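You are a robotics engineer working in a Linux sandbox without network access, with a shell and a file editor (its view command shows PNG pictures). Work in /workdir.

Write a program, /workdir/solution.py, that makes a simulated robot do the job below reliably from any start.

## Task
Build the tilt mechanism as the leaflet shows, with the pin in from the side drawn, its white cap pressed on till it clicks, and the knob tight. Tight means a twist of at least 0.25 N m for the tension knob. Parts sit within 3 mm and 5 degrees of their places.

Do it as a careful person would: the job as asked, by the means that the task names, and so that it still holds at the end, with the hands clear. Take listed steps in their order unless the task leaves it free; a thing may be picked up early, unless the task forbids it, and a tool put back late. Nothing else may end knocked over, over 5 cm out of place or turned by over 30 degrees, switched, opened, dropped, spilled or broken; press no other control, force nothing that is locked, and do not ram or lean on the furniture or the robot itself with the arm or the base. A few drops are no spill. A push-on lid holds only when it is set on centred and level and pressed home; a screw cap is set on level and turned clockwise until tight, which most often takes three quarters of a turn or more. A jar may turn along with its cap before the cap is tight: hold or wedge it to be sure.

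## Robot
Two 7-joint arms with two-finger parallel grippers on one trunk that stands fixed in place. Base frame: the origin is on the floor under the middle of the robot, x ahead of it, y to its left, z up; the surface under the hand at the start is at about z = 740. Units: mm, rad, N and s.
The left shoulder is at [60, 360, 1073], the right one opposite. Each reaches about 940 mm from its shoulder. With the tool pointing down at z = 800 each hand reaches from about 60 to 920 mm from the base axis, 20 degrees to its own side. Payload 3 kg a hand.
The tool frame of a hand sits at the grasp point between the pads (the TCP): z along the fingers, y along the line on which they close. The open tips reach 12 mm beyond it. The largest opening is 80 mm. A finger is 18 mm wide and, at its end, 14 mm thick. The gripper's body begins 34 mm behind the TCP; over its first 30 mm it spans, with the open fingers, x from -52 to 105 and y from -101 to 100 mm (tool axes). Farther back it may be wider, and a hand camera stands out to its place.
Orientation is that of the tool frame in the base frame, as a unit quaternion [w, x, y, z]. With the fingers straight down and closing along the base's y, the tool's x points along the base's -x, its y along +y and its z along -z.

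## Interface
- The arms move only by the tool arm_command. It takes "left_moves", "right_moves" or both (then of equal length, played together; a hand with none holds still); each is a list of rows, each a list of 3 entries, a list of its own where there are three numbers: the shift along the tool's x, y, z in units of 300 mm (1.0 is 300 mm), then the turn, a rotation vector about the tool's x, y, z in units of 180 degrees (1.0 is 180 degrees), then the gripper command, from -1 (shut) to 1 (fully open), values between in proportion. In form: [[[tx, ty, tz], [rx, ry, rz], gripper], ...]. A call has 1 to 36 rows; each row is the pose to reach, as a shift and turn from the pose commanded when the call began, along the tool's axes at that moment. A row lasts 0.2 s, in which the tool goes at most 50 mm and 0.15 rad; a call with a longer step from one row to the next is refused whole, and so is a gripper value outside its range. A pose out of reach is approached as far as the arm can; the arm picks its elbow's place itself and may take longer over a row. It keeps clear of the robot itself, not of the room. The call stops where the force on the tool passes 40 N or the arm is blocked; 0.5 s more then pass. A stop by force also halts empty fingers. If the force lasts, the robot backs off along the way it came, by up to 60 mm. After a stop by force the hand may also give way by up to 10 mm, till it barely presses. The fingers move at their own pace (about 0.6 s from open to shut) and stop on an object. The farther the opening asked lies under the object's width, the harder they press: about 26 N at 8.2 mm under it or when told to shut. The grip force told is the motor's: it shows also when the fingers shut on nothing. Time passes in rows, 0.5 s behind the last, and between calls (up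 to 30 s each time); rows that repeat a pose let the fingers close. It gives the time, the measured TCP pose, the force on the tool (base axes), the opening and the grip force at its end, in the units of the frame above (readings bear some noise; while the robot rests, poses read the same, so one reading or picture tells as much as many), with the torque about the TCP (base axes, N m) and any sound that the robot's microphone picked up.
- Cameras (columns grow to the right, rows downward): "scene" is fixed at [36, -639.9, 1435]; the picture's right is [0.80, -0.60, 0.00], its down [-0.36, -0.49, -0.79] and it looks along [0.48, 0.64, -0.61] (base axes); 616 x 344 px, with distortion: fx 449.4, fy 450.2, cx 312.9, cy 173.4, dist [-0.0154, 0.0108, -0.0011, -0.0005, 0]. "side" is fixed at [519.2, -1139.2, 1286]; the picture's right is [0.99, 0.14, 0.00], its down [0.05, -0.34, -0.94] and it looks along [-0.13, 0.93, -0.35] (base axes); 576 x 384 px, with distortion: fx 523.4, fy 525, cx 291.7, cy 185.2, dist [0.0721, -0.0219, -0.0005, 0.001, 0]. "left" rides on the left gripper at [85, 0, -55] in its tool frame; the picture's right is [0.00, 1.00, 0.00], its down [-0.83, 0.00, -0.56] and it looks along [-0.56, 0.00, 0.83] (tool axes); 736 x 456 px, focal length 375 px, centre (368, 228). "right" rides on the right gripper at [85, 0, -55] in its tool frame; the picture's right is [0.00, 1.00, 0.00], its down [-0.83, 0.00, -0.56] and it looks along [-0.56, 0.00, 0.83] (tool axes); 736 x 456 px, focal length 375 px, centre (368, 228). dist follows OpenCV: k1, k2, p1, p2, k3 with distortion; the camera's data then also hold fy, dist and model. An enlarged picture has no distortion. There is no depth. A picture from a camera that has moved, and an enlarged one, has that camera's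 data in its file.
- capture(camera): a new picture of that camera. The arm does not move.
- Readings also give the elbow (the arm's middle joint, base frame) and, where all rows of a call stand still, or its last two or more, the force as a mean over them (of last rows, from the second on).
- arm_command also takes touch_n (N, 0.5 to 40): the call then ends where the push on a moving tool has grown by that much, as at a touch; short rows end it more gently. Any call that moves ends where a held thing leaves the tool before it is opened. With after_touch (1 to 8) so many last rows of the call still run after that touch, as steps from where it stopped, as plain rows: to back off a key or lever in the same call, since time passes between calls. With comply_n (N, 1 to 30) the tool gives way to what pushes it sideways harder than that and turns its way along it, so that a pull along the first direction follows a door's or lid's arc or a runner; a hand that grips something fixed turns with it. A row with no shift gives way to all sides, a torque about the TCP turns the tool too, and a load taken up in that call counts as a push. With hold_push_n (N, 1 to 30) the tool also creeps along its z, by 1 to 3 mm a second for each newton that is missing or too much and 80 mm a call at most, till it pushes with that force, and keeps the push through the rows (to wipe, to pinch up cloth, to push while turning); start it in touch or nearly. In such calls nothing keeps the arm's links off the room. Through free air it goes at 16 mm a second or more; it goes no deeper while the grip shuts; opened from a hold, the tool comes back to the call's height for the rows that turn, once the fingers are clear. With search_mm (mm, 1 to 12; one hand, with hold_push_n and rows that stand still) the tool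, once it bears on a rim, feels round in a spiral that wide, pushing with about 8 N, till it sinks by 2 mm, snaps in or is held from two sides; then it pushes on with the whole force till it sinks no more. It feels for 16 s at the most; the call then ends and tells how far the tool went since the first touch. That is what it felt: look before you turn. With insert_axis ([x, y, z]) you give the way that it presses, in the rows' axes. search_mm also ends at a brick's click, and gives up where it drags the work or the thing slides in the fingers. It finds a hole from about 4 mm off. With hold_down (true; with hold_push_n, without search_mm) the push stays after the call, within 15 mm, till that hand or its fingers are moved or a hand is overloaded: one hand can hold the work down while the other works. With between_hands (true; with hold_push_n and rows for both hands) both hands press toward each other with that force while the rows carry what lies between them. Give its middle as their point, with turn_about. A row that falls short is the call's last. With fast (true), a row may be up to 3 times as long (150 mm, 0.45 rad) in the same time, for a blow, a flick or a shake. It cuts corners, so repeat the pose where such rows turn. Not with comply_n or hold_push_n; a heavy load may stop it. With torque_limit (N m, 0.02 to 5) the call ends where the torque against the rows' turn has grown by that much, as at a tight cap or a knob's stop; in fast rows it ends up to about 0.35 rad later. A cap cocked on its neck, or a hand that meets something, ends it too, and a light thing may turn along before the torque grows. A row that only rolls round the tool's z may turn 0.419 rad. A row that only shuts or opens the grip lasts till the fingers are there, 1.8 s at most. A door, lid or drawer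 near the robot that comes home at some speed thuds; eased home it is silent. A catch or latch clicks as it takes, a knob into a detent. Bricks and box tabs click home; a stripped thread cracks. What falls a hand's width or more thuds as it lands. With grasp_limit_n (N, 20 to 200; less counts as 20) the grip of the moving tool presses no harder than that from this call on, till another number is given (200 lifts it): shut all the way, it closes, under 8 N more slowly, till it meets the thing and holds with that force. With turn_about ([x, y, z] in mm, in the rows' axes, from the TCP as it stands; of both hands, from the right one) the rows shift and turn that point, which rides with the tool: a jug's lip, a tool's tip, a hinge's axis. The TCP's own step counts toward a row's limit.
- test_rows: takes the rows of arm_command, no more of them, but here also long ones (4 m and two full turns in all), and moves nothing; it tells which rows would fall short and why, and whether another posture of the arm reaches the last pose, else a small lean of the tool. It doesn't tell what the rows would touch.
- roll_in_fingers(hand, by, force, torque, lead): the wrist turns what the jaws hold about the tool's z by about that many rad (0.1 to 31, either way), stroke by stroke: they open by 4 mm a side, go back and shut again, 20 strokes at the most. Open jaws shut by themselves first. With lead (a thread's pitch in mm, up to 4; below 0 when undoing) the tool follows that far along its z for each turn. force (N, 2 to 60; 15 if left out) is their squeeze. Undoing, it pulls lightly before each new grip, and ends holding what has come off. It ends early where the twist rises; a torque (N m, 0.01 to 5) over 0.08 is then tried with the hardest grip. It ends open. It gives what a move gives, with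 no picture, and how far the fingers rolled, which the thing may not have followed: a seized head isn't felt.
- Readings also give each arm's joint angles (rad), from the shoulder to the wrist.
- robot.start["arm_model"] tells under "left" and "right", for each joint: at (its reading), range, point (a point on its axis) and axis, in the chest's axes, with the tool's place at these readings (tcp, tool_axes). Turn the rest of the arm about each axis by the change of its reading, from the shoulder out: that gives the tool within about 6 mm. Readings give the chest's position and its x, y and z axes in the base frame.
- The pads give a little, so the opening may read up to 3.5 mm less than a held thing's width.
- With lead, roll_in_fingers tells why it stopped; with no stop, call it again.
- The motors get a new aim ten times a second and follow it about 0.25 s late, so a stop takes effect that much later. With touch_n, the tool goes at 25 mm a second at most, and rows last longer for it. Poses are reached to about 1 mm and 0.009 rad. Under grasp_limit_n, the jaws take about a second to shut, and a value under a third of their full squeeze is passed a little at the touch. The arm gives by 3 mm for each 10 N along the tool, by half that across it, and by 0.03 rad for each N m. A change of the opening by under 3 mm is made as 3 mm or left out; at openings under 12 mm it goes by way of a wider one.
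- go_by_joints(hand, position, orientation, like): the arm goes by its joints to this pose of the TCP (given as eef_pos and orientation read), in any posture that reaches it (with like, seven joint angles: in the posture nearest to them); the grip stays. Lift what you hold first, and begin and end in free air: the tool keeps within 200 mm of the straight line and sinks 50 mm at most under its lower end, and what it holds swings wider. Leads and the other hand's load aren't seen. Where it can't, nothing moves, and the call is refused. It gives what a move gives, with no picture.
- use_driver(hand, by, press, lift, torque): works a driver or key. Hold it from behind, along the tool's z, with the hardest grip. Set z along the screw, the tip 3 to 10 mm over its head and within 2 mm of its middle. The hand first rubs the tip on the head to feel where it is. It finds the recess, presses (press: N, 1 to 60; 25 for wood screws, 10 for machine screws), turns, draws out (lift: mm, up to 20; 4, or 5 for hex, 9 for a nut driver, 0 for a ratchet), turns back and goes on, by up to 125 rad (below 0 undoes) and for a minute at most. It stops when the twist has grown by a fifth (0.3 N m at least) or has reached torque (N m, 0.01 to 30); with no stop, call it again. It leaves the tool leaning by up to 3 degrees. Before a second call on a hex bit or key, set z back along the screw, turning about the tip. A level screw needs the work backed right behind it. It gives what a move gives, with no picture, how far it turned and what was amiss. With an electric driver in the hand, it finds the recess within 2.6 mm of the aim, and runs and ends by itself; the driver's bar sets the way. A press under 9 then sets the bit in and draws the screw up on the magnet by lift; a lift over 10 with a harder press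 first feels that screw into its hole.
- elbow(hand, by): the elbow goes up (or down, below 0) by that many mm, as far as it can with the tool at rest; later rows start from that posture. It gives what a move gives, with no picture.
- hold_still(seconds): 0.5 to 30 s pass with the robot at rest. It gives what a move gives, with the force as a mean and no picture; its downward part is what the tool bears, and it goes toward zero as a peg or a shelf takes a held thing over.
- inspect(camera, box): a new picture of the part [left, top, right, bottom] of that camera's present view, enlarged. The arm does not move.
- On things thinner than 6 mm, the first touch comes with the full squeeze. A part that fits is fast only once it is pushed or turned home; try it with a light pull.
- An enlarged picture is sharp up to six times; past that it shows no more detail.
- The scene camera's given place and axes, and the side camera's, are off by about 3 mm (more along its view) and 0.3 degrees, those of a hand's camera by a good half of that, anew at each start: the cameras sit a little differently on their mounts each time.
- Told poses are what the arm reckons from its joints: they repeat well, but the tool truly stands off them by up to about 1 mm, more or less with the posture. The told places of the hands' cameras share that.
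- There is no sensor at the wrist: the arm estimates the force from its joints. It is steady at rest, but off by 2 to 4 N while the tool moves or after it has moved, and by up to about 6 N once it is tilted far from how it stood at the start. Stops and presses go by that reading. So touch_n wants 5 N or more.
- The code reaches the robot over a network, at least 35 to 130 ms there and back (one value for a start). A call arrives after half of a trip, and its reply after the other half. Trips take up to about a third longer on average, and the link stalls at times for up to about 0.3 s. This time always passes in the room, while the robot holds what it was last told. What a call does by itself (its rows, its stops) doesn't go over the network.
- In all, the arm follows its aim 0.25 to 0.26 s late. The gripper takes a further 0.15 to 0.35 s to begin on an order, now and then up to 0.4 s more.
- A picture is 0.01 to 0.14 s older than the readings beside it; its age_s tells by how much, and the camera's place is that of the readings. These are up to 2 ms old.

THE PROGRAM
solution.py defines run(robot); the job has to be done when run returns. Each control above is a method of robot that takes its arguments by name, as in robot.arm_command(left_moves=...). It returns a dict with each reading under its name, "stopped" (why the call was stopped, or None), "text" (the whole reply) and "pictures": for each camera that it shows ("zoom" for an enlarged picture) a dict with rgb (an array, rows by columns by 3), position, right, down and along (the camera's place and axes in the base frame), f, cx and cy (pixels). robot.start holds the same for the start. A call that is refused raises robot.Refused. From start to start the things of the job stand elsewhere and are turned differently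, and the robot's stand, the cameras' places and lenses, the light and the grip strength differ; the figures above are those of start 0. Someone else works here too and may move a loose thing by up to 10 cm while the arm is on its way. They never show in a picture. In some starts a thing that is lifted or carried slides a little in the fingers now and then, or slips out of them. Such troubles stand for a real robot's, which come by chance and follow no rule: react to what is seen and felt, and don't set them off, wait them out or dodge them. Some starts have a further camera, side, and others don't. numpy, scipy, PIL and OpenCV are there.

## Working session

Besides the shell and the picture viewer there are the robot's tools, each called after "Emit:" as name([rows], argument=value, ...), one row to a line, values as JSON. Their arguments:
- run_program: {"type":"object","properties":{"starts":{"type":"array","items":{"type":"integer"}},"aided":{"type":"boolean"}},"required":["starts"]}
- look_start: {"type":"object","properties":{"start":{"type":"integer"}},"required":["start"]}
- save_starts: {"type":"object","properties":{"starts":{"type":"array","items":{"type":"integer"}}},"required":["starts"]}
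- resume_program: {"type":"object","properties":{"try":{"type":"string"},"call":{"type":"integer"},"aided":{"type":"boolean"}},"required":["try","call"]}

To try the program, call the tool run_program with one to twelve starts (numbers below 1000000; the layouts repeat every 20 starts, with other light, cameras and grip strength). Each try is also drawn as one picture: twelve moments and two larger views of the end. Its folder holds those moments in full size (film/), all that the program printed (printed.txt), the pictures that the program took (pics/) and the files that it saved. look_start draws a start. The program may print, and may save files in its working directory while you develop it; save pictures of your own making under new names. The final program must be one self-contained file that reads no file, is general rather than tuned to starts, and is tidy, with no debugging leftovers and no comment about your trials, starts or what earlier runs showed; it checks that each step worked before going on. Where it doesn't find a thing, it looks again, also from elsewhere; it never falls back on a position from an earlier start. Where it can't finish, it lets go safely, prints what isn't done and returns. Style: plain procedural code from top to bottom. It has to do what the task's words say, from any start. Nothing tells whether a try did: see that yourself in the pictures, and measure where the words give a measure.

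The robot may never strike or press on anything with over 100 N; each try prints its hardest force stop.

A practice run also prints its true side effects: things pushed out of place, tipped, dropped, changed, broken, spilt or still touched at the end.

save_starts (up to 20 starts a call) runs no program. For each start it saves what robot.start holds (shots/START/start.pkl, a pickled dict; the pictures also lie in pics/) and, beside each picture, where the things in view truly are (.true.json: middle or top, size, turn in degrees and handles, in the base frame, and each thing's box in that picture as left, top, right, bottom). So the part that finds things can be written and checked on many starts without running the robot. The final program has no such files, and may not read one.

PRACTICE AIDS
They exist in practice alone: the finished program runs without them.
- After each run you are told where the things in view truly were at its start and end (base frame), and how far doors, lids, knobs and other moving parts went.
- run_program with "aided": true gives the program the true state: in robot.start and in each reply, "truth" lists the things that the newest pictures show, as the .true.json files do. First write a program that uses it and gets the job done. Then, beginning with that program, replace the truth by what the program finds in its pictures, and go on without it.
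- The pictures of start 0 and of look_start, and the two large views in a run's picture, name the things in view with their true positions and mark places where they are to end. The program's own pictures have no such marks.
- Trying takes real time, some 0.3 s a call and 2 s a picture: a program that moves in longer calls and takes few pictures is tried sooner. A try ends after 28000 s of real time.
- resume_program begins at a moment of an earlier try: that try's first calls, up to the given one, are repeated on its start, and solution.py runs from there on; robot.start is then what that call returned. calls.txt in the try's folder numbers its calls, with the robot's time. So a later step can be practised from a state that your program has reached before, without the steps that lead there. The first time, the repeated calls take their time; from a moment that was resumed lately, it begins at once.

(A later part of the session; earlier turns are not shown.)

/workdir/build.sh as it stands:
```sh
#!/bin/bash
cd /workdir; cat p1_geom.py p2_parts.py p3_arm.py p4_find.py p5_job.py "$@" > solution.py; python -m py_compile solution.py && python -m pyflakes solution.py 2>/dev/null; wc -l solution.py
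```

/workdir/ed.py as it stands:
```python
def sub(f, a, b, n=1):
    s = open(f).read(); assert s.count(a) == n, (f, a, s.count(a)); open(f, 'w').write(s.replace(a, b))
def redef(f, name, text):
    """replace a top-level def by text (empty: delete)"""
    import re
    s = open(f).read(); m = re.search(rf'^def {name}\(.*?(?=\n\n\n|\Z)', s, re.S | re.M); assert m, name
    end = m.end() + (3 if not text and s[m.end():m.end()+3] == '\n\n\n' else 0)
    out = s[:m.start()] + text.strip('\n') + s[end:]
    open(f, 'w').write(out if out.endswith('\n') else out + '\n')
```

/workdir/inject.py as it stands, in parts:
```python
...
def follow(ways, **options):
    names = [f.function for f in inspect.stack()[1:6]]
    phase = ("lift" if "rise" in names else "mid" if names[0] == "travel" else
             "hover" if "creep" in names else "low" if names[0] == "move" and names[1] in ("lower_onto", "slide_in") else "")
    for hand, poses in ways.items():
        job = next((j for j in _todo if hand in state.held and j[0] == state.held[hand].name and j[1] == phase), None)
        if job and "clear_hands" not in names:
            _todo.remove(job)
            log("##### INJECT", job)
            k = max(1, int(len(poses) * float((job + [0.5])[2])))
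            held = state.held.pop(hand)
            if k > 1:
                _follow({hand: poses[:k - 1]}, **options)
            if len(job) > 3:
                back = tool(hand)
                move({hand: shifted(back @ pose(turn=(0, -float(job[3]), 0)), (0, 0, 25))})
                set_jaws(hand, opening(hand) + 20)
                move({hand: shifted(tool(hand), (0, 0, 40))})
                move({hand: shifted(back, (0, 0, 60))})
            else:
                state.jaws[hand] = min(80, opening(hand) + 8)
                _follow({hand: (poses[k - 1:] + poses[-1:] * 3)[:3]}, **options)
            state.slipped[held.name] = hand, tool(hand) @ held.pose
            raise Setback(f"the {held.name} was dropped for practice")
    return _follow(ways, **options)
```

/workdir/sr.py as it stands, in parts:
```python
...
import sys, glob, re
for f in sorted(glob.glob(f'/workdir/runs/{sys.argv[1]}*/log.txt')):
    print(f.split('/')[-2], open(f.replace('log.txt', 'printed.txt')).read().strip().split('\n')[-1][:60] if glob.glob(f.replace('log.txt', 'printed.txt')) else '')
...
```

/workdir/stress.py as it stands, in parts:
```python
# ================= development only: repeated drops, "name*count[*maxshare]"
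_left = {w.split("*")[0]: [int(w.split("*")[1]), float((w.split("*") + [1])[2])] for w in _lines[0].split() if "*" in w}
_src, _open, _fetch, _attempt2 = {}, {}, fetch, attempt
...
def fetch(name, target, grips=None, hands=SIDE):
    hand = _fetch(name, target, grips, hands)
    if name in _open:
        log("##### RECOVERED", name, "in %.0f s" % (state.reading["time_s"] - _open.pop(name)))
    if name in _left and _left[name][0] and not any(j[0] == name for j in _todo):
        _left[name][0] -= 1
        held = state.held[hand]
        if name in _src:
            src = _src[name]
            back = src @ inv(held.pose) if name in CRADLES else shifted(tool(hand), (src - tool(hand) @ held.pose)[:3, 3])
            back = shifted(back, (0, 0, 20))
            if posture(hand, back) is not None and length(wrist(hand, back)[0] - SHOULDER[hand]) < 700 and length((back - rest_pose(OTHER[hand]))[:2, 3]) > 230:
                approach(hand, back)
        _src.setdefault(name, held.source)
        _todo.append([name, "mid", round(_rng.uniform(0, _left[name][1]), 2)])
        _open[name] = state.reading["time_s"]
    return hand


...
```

```bash
cd /workdir && python sr.py 039 | cut -c1-150 | grep -v "^    [a-z]* [0-9.]* @[0-9]*: [lr][0-9]*([^)]*)\.* [0-9]* s$"; python - <<'EOF'
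import sys; sys.path.insert(0, '/workdir')
from ed import *
sub('stress.py', 'float((w.split("*") + [1])[2])]', 'float((w.split("*") + [1])[2]), float((w.split("*") + [0, 0])[3])]')
sub('stress.py', '_rng.uniform(0, _left[name][1])', '_rng.uniform(_left[name][2], _left[name][1])')
sub('inject.py', 'if job and "clear_hands" not in names:', 'if job and "clear_hands" not in names and not ("go_round" in names and "lastleg" in _lines[0]):')
EOF
cat > inject.txt <<'EOF'
stop*3*1*0.2 cup*2*1*0.7 spring*2*1*0.7 cover*2*1*0.7 knob*2*1*0.7 noturn lastleg
stop*3*1*0.2 cup*2*1*0.7 spring*2*1*0.7 cover*2*1*0.7 knob*2*1*0.7 noturn lastleg
stop*3*1*0.2 cup*2*1*0.7 spring*2*1*0.7 cover*2*1*0.7 knob*2*1*0.7 noturn lastleg
cup*3*1*0.7 spring*2*1*0.7 cover*2*1*0.7 knob*2*1*0.7 noturn lastleg
cup*3*1*0.7 spring*2*1*0.7 cover*2*1*0.7 knob*2*1*0.7 noturn lastleg
cup*3*1*0.7 spring*2*1*0.7 cover*2*1*0.7 knob*2*1*0.7 noturn lastleg
EOF
./build.sh debug.py inject.py stress.py
```

```text
039_start361 The tilt mechanism is built.
    housing 0.84 @58: lR13(z29 u-0.0). [housing has slipped out of f] l2(z3 u1.0). 83 s
039_start364 The tilt mechanism is built.
    housing 0.44 @56: l2(z1 u1.0). [housing is not under hand] l2(z-0 u1.0). 50 s
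039_start367 The tilt mechanism is built.
    -- @70 housing has shifted in finge
    -- @70 housing has slipped out of f
039_start371 The tilt mechanism is built.
    stop 0.37 @23: l4(z1 u1.0). [stop is not under hand] l4(z3 u1.0). 46 s
039_start376 The tilt mechanism is built.
    stop 0.63 @24: rR17(z7 u1.0). r3(z0 u1.0). 85 s
    stop 0.45 @37: rR16(z6 u1.0) rR36(z10 u0.8). r3(z0 u1.0). 74 s
    stop 0.6 @46: rR15(z7 u0.9) r7(z3 u1.0). 33 s
    stop 0.42 @50: rR15(z7 u0.9) rR15(z15 u1.0) r3(z0 u1.0). 64 s
039_start378 The tilt mechanism is built.
    -- @18 plate has slipped out of fin
    -- @25 stop has slipped out of fing
    stop 0.82 @31: l4(z-1 u1.0). [stop is not under hand] l4(z3 u1.0). 38 s
    -- @43 stop has slipped out of fing
    -- @46 stop is not in its seat
1937 solution.py
```

Emit:
run_program(starts=[369,378,342,343,346,355], aided=true)

```text
start 369: the program ran to its end; ended at 1344 s after 1146 calls; force stops 0; side effects: none; picture: runs/040_start369/film.png
truly, at the start (base frame, mm): seat plate middle [592.0, 93.0, 791.0], turned 30.0 degrees; rubber stop middle [471.0, 365.0, 745.0], turned -12.0 degrees; rubber stop middle [417.0, 161.0, 745.0], turned 126.0 degrees; rocker housing middle [591.0, 300.0, 770.0], turned -90.0 degrees; pivot pin middle [545.0, 402.0, 770.0], turned 0.0 degrees; spring cup middle [669.0, -88.0, 745.0], turned 128.0 degrees; tilt spring middle [524.0, -196.0, 760.0], turned 26.0 degrees; spring cover middle [409.0, -13.0, 753.0], turned -124.0 degrees; pin cap middle [457.0, -90.0, 769.0], turned 180.0 degrees; tension knob middle [638.0, -225.0, 754.0], turned 118.0 degrees; leaflet middle [871.0, -21.0, 873.0], turned -83.0 degrees
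truly, at the end (base frame, mm): seat plate middle [587.0, 89.0, 791.0], turned -90.0 degrees; rubber stop middle [522.0, 90.0, 752.0], turned -164.0 degrees; rubber stop middle [666.0, 89.0, 752.0], turned -28.0 degrees; rocker housing middle [593.0, 90.0, 787.0], turned -90.0 degrees; pivot pin middle [588.0, 90.0, 770.0], turned 0.0 degrees; spring cup middle [637.0, 89.0, 790.0], turned 83.0 degrees; tilt spring middle [637.0, 90.0, 808.0], turned 46.0 degrees; spring cover middle [627.0, 86.0, 825.0], turned -162.0 degrees; pin cap middle [588.0, 50.0, 770.0], turned 180.0 degrees; tension knob middle [638.0, -225.0, 754.0], turned 118.0 degrees; leaflet middle [871.0, -21.0, 873.0], turned -83.0 degrees
INJECT stop*3*1*0.2 cup*2*1*0.7 spring*2*1*0.7 cover*2*1*0.7 knob*2*1*0.7 noturn lastleg
the first rubber stop: the stop does not go on
the first rubber stop: the stop does not go on
the first rubber stop: the stop does not go on
the first rubber stop: the stop does not go on
the first rubber stop: the stop does not go on
the first rubber stop: the stop does not go on
the first rubber stop: the stop does not go on
the first rubber stop: the stop does not go on
the first rubber stop: the stop does not go on
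the cup: the cup is not in its seat
the cover: the cover is not in its seat
the cover: the cover is not in its seat
the cover: the cover is not under the hand

start 378: the program ran to its end; ended at 835 s after 616 calls; force stops 0; side effects: tm knob is still touched; picture: runs/040_start378/film.png
truly, at the start (base frame, mm): seat plate middle [635.0, 117.0, 791.0], turned 90.0 degrees; rubber stop middle [614.0, -2.0, 745.0], turned 148.0 degrees; rubber stop middle [650.0, 344.0, 745.0], turned 145.0 degrees; rocker housing middle [743.0, 402.0, 770.0], turned -9.0 degrees; pivot pin middle [595.0, 452.0, 770.0], turned 0.0 degrees; spring cup middle [643.0, -133.0, 745.0], turned 148.0 degrees; tilt spring middle [466.0, 6.0, 760.0], turned -159.0 degrees; spring cover middle [746.0, -159.0, 753.0], turned -75.0 degrees; pin cap middle [507.0, -40.0, 769.0], turned 180.0 degrees; tension knob middle [546.0, -174.0, 754.0], turned -85.0 degrees
truly, at the end (base frame, mm): seat plate middle [570.0, 122.0, 791.0], turned -91.0 degrees; rubber stop middle [504.0, 123.0, 752.0], turned 150.0 degrees; rubber stop middle [649.0, 120.0, 752.0], turned 172.0 degrees; rocker housing middle [576.0, 121.0, 787.0], turned -91.0 degrees; pivot pin middle [570.0, 124.0, 770.0], turned -2.0 degrees; spring cup middle [620.0, 121.0, 790.0], turned -143.0 degrees; tilt spring middle [619.0, 121.0, 808.0], turned 111.0 degrees; spring cover middle [620.0, 120.0, 817.0], turned -55.0 degrees; pin cap middle [568.0, 83.0, 770.0], turned -2.0 degrees; tension knob middle [540.0, -88.0, 799.0], turned 93.0 degrees; leaflet middle [927.0, 64.0, 873.0], turned -95.0 degrees
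INJECT cup*3*1*0.7 spring*2*1*0.7 cover*2*1*0.7 knob*2*1*0.7 noturn lastleg
the housing: the housing has shifted in the fingers
the cup: the cup is not under the hand
the cup: the cup is not under the hand
the cover: the cover is not in its seat

start 342: the program ran to its end; ended at 1013 s after 708 calls; force stops 0; side effects: none; picture: runs/040_start342/film.png
truly, at the start (base frame, mm): seat plate middle [726.0, 155.0, 791.0], turned 139.0 degrees; rubber stop middle [497.0, 99.0, 745.0], turned -119.0 degrees; rubber stop middle [481.0, 187.0, 745.0], turned 85.0 degrees; rocker housing middle [532.0, 461.0, 770.0], turned 89.0 degrees; pivot pin middle [644.0, 452.0, 770.0], turned 0.0 degrees; spring cup middle [588.0, -168.0, 745.0], turned 51.0 degrees; tilt spring middle [660.0, -127.0, 760.0], turned 156.0 degrees; spring cover middle [772.0, -203.0, 753.0], turned 126.0 degrees; pin cap middle [557.0, -40.0, 769.0], turned 180.0 degrees; tension knob middle [750.0, -59.0, 754.0], turned 34.0 degrees
truly, at the end (base frame, mm): seat plate middle [630.0, 83.0, 791.0], turned -90.0 degrees; rubber stop middle [709.0, 83.0, 752.0], turned 1.0 degrees; rubber stop middle [564.0, 83.0, 752.0], turned 161.0 degrees; rocker housing middle [637.0, 83.0, 787.0], turned -90.0 degrees; pivot pin middle [630.0, 84.0, 770.0], turned -1.0 degrees; spring cup middle [680.0, 83.0, 790.0], turned -49.0 degrees; tilt spring middle [680.0, 83.0, 808.0], turned -134.0 degrees; spring cover middle [681.0, 83.0, 817.0], turned 121.0 degrees; pin cap middle [630.0, 43.0, 770.0], turned 179.0 degrees; tension knob middle [680.0, 83.0, 850.0], turned 30.0 degrees; leaflet middle [1001.0, 83.0, 873.0], turned -95.0 degrees
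INJECT stop*3*1*0.2 cup*2*1*0.7 spring*2*1*0.7 cover*2*1*0.7 knob*2*1*0.7 noturn lastleg
the first rubber stop: the stop is not in its seat
the cup: the cup is not under the hand
the cup: the cup is not in its seat
the knob: the knob is not in its seat
the knob: the knob is not in its seat

start 343: the program ran to its end; ended at 1094 s after 776 calls; force stops 0; side effects: none; picture: runs/040_start343/film.png
truly, at the start (base frame, mm): seat plate middle [585.0, 72.0, 791.0], turned -1.0 degrees; rubber stop middle [474.0, 87.0, 745.0], turned -68.0 degrees; rubber stop middle [499.0, 256.0, 745.0], turned 161.0 degrees; rocker housing middle [713.0, 360.0, 770.0], turned -150.0 degrees; pivot pin middle [594.0, 352.0, 770.0], turned 0.0 degrees; spring cup middle [594.0, -132.0, 745.0], turned -74.0 degrees; tilt spring middle [688.0, -101.0, 760.0], turned 147.0 degrees; spring cover middle [718.0, -166.0, 753.0], turned 88.0 degrees; pin cap middle [507.0, -140.0, 769.0], turned 180.0 degrees; tension knob middle [585.0, -239.0, 754.0], turned 11.0 degrees; leaflet middle [932.0, -4.0, 873.0], turned -85.0 degrees
truly, at the end (base frame, mm): seat plate middle [630.0, 40.0, 791.0], turned -90.0 degrees; rubber stop middle [564.0, 40.0, 752.0], turned -67.0 degrees; rubber stop middle [709.0, 40.0, 752.0], turned -137.0 degrees; rocker housing middle [636.0, 40.0, 787.0], turned -90.0 degrees; pivot pin middle [631.0, 42.0, 770.0], turned 0.0 degrees; spring cup middle [680.0, 40.0, 790.0], turned 9.0 degrees; tilt spring middle [679.0, 41.0, 808.0], turned -94.0 degrees; spring cover middle [680.0, 40.0, 817.0], turned -2.0 degrees; pin cap middle [630.0, 1.0, 770.0], turned 180.0 degrees; tension knob middle [680.0, 40.0, 850.0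], turned 90.0 degrees; leaflet middle [932.0, -4.0, 873.0], turned -85.0 degrees
INJECT cup*3*1*0.7 spring*2*1*0.7 cover*2*1*0.7 knob*2*1*0.7 noturn lastleg
the cup: the cup is not in its seat
the cup: the cup is not in its seat
the cup: the cup is not in its seat
the spring: the spring is not in its seat
the spring: the spring is not in its seat
the cover: the cover is not in its seat
the knob: the knob is not in its seat
the knob: the knob has slipped out of the fingers

start 346: the program ran to its end; ended at 1057 s after 706 calls; force stops 0; side effects: none; picture: runs/040_start346/film.png
truly, at the start (base frame, mm): seat plate middle [421.0, -86.0, 791.0], turned -122.0 degrees; rubber stop middle [531.0, 292.0, 745.0], turned -7.0 degrees; rubber stop middle [372.0, 167.0, 745.0], turned -29.0 degrees; rocker housing middle [495.0, 132.0, 770.0], turned -105.0 degrees; pivot pin middle [444.0, 252.0, 770.0], turned 0.0 degrees; spring cup middle [509.0, -306.0, 745.0], turned -158.0 degrees; tilt spring middle [310.0, -278.0, 760.0], turned 174.0 degrees; spring cover middle [602.0, -218.0, 753.0], turned -93.0 degrees; pin cap middle [357.0, -240.0, 769.0], turned 180.0 degrees; tension knob middle [497.0, -385.0, 754.0], turned -140.0 degrees; leaflet middle [782.0, -44.0, 873.0], turned -102.0 degrees
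truly, at the end (base frame, mm): seat plate middle [489.0, -60.0, 791.0], turned -90.0 degrees; rubber stop middle [568.0, -61.0, 752.0], turned 52.0 degrees; rubber stop middle [423.0, -60.0, 752.0], turned 30.0 degrees; rocker housing middle [495.0, -60.0, 787.0], turned -90.0 degrees; pivot pin middle [489.0, -58.0, 770.0], turned -1.0 degrees; spring cup middle [540.0, -60.0, 790.0], turned 127.0 degrees; tilt spring middle [539.0, -59.0, 808.0], turned -31.0 degrees; spring cover middle [545.0, -71.0, 826.0], turned -43.0 degrees; pin cap middle [488.0, -99.0, 770.0], turned 179.0 degrees; tension knob middle [497.0, -385.0, 754.0], turned -140.0 degrees; leaflet middle [782.0, -44.0, 873.0], turned -102.0 degrees
INJECT cup*3*1*0.7 spring*2*1*0.7 cover*2*1*0.7 knob*2*1*0.7 noturn lastleg
the cup: the cup is not in its seat
the cup: the cup is not in its seat
the spring: the spring is not in its seat
the spring: the spring has slipped out of the fingers
the cover: the cover is not in its seat

start 355: the program ran to its end; ended at 839 s after 597 calls; force stops 2, the hardest at 50 N; side effects: none; picture: runs/040_start355/film.png
truly, at the start (base frame, mm): seat plate middle [609.0, -99.0, 790.0], turned -88.0 degrees; rubber stop middle [481.0, 330.0, 745.0], turned 54.0 degrees; rubber stop middle [711.0, 337.0, 745.0], turned -24.0 degrees; rocker housing middle [433.0, 207.0, 770.0], turned -24.0 degrees; pivot pin middle [544.0, 352.0, 770.0], turned 0.0 degrees; spring cup middle [428.0, -301.0, 745.0], turned 161.0 degrees; tilt spring middle [396.0, -156.0, 760.0], turned -42.0 degrees; spring cover middle [680.0, -250.0, 753.0], turned 26.0 degrees; pin cap middle [457.0, -140.0, 769.0], turned 180.0 degrees; tension knob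 middle [506.0, -296.0, 754.0], turned 176.0 degrees; masking tape middle [925.0, -390.0, 752.0], turned -90.0 degrees
truly, at the end (base frame, mm): seat plate middle [588.0, 40.0, 791.0], turned -90.0 degrees; rubber stop middle [522.0, 41.0, 752.0], turned 63.0 degrees; rubber stop middle [667.0, 40.0, 752.0], turned -8.0 degrees; rocker housing middle [595.0, 40.0, 787.0], turned -91.0 degrees; pivot pin middle [588.0, 42.0, 770.0], turned 0.0 degrees; spring cup middle [638.0, 40.0, 790.0], turned -179.0 degrees; tilt spring middle [526.0, -8.0, 763.0], turned -99.0 degrees; spring cover middle [680.0, -250.0, 753.0], turned 26.0 degrees; pin cap middle [588.0, 1.0, 770.0], turned 180.0 degrees; tension knob middle [506.0, -296.0, 754.0], turned 176.0 degrees
INJECT stop*3*1*0.2 cup*2*1*0.7 spring*2*1*0.7 cover*2*1*0.7 knob*2*1*0.7 noturn lastleg
the first rubber stop: the stop is not in its seat
the first rubber stop: the stop is not under the hand
the cup: the cup is not in its seat
the spring: the spring is not in its seat
the spring: the right hand was stopped: stopped in row 4 (right hand): the force on the tool changed by as much as was asked; the commanded pose now lies on the row's line, as far along as the tool got
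the spring: the right hand was stopped: stopped in row 4 (right hand): the force on the tool changed by as much as was asked; the commanded pose now lies on the row's line, as far along as the tool got
the spring: the fingers met something beside the spring
the spring: the left hand was stopped: stopped in row 4 (left hand): the force on the tool changed by as much as was asked; the commanded pose now lies on the row's line, as far along as the tool got
the spring: the left hand was stopped: stopped in row 3 (left hand): the force on the tool changed by as much as was asked; the commanded pose now lies on the row's line, as far along as the tool got
the spring: the fingers met something beside the spring
the spring: the right hand was stopped: stopped in row 4 (right hand): the force on the tool changed by as much as was asked; the commanded pose now lies on the row's line, as far along as the tool got
the spring: the right hand was stopped: stopped in row 4 (right hand): the force on the tool changed by as much as was asked; the commanded pose now lies on the row's line, as far along as the tool got
the spring: the fingers met something beside the spring
the spring: the left hand was stopped: stopped in row 3 (left hand): the force on the tool changed by as much as was asked; the commanded pose now lies on the row's line, as far along as the tool got
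the spring: the fingers met something beside the spring
Not done: the spring, the cover, the knob
```

```bash
cd /workdir && ls && python sr.py 040 && ls -d runs/040* 2>/dev/null; ls | head -100 >/dev/null; mkdir -p bak4 && cp p1_geom.py p2_parts.py p3_arm.py p4_find.py p5_job.py bak4/ && wc -l p*.py
```

```text
__pycache__
bak
bak2
bak3
body.py
build.sh
debug.py
dev.py
ed.py
exp.py
exp_drop.py
fallen.pkl
inject.py
inject.txt
kl.py
layouts.pkl
lg.sh
lg2.sh
lib.py
mklayouts.py
mkresume.sh
models0.py
montage.py
off.py
p1_geom.py
p2_parts.py
p3_arm.py
p4_find.py
p5_job.py
pics
plan.py
resume.py
runs
shots
show_truth.py
solution.py
sr.py
start0
stress.py
t1.py
t10.py
t11.py
t12.py
t13.py
t14.py
t15.py
t16.py
t16b.py
t17.py
t18.py
t19.py
t2.py
t20.py
t21.py
t22.py
t23.py
t24.py
t25.py
t26.py
t27.py
t28.py
t29.py
t3.py
t30.py
t31.py
t32.py
t33.py
t4.py
t5.py
t6.py
t7.py
t8.py
t9.py
040_start342 the knob: the knob is not in its seat
    stop 0.72 @23: [stop is not in its seat] l3(z-0 u1.0). 31 s
    stop 0.54 @28: lR27(z13 u0.9). l4(z0 u1.0). 78 s
    stop 0.7 @38: l6(z5 u1.0) lR16(z14 u0.9) l4(z0 u1.0). 70 s
    -- @95 cup is not under hand
    cup 0.87 @99: [cup is not in its seat] r4(z-0 u1.0). 37 s
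    cup 0.73 @105: l13(z4 u1.0). 44 s
    spring 0.8 @116: r2(z-4 u1.0). 33 s
    spring 0.81 @119: l4(z5 u1.0). 32 s
    cover 0.71 @129: r3(z1 u1.0). 36 s
    cover 0.86 @133: l4(z8 u1.0). 63 s
    knob 0.82 @148: [knob is not in its seat] rR17(z32 u-1.0). r1(z0 u1.0) rR10(z8 u0.8). l1(z0 u1.0). 130 s
    knob 0.92 @166: [knob is not in its seat] l1(z4 u1.0). 34 s
040_start343 the knob: the knob has slipped out of the fingers
    cup 0.92 @73: [cup is not in its seat] l14(z2 u1.0). 44 s
    cup 0.98 @79: [cup is not in its seat] r4(z2 u1.0). 39 s
    cup 0.89 @85: [cup is not in its seat] r5(z46 u1.0). 45 s
    spring 0.83 @100: [spring is not in its seat] l2(z4 u1.0). 43 s
    spring 0.95 @108: [spring is not in its seat] lR15(z16 u0.1). l1(z-2 u1.0). 74 s
    cover 0.91 @126: [cover is not in its seat] rR19(z34 u-1.0). r2(z0 u1.0) rR13(z24 u-0.1). r2(z0 u1.0). 145 s
    cover 0.76 @156: r4(z7 u1.0). 50 s
    knob 0.83 @169: rR16(z29 u-1.0). r1(z0 u1.0) rR12(z23 u0.0). r1(z0 u1.0) rR10(z9 u0.7). r1(z0 u1.0). 193 s
    knob 0.99 @202: [knob is not in its seat] rR10(z7 u0.8). [knob has slipped out of fing] l1(z0 u1.0). 80 s
040_start346 the cover: the cover is not in its seat
    cup 0.97 @79: [cup is not in its seat] rR23(z26 u-1.0) rR16(z27 u0.0) r3(z0 u1.0). 87 s
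    cup 0.8 @94: l6(z7 u1.0). 46 s
    cup 0.84 @104: [cup is not in its seat] r4(z2 u1.0). 36 s
    spring 0.89 @120: [spring is not in its seat] lR16(z24 u-0.1). l1(z-2 u1.0). 80 s
    -- @134 spring has slipped out of fi
    cover 0.94 @146: [cover is not in its seat] rR45(z28 u-0.1) rR18(z60 u-0.5) rR23(z55 u0.5) UNRESOLVED
040_start355 Not done: the spring, the cover, the knob
    stop 0.93 @21: l3(z-1 u1.0). 25 s
    stop 0.6 @23: [stop is not in its seat] lR23(z21 u-0.9). lR16(z13 u0.9). [stop is not under hand] l4(z0 u1.0). 115 s
    stop 0.33 @40: l8(z7 u1.0). 44 s
    cup 0.73 @92: r4(z1 u1.0). 38 s
    cup 0.98 @95: [cup is not in its seat] r6(z45 u1.0). 46 s
    spring 0.93 @109: [spring is not in its seat] rR56(z23 u0.0). [right hand was stopped: stop] rR63(z22 u0.0). [right hand was stopped: stop] rR65(z22 u0.0). [fingers met something beside] lR65(z22 u0.0). [left hand was stopped: stopp] lR67(z21 u0.0). [left hand was stopped: stopp] rR69(z21 u0.0). FORCE [fingers met something beside] rR69(z22 u0.0). [right hand was stopped: stop] rR69(z22 u0.0). [right hand was stopped: stop] rR72(z22 u0.0). [fingers met something beside] lR72(z22 u0.0) rR73(z22 u0.0) lR73(z22 u0.0). [left hand was stopped: stopp] rR74(z21 u0.0). FORCE [fingers met something beside] UNRESOLVED
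040_start369 the cover: the cover is not under the hand
    stop 0.2 @26: l4(z1 u1.0). 25 s
    stop 0.3 @28: l7(z17 u1.0). 70 s
    stop 0.98 @43: l5(z7 u1.0). 31 s
    -- @64 stop does not go on
    -- @78 stop does not go on
    -- @94 stop does not go on
    -- @108 stop does not go on
    -- @122 stop does not go on
    -- @136 stop does not go on
    -- @150 stop does not go on
    -- @164 stop does not go on
    -- @178 stop does not go on
    cup 0.79 @228: r7(z6 u1.0). 37 s
    cup 0.8 @231: [cup is not in its seat] rR23(z16 u-1.0). r4(z0 u1.0) rR14(z20 u0.0). r4(z0 u1.0). 119 s
    spring 0.7 @261: l1(z2 u1.0). 36 s
    spring 0.95 @266: l-0(z1 u1.0). UNRESOLVED
    cover 0.95 @270: [cover is not in its seat] rR14(z27 u-0.1). r1(z0 u1.0) rR12(z24 u-0.1). r1(z0 u1.0). 154 s
    cover 0.99 @304: [cover is not in its seat] rR35(z34 u-0.6) rR17(z38 u-0.7). [cover is not under hand] rR18(z40 u-0.6) UNRESOLVED
040_start378 the cover: the cover is not in its seat
    -- @50 housing has shifted in finge
    cup 0.73 @89: l3(z2 u1.0). [cup is not under hand] r4(z2 u1.0). [cup is not under hand] l4(z3 u1.0). 97 s
    cup 1.0 @103: l-1(z-0 u1.0). UNRESOLVED
    spring 0.73 @109: rR24(z21 u-0.1). r1(z-2 u1.0). 71 s
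    spring 0.72 @119: rR11(z18 u-0.0). r1(z-2 u1.0). 85 s
    cover 0.72 @133: r2(z2 u1.0). 30 s
    cover 0.95 @136: [cover is not in its seat] lR12(z78 u0.6). l1(z0 u1.0). 93 s
    knob 0.85 @163: rR15(z30 u-1.0). UNRESOLVED
runs/040_start342
runs/040_start343
runs/040_start346
runs/040_start355
runs/040_start369
runs/040_start378
  288 p1_geom.py
  144 p2_parts.py
  188 p3_arm.py
  414 p4_find.py
  730 p5_job.py
    7 plan.py
 1771 total
```

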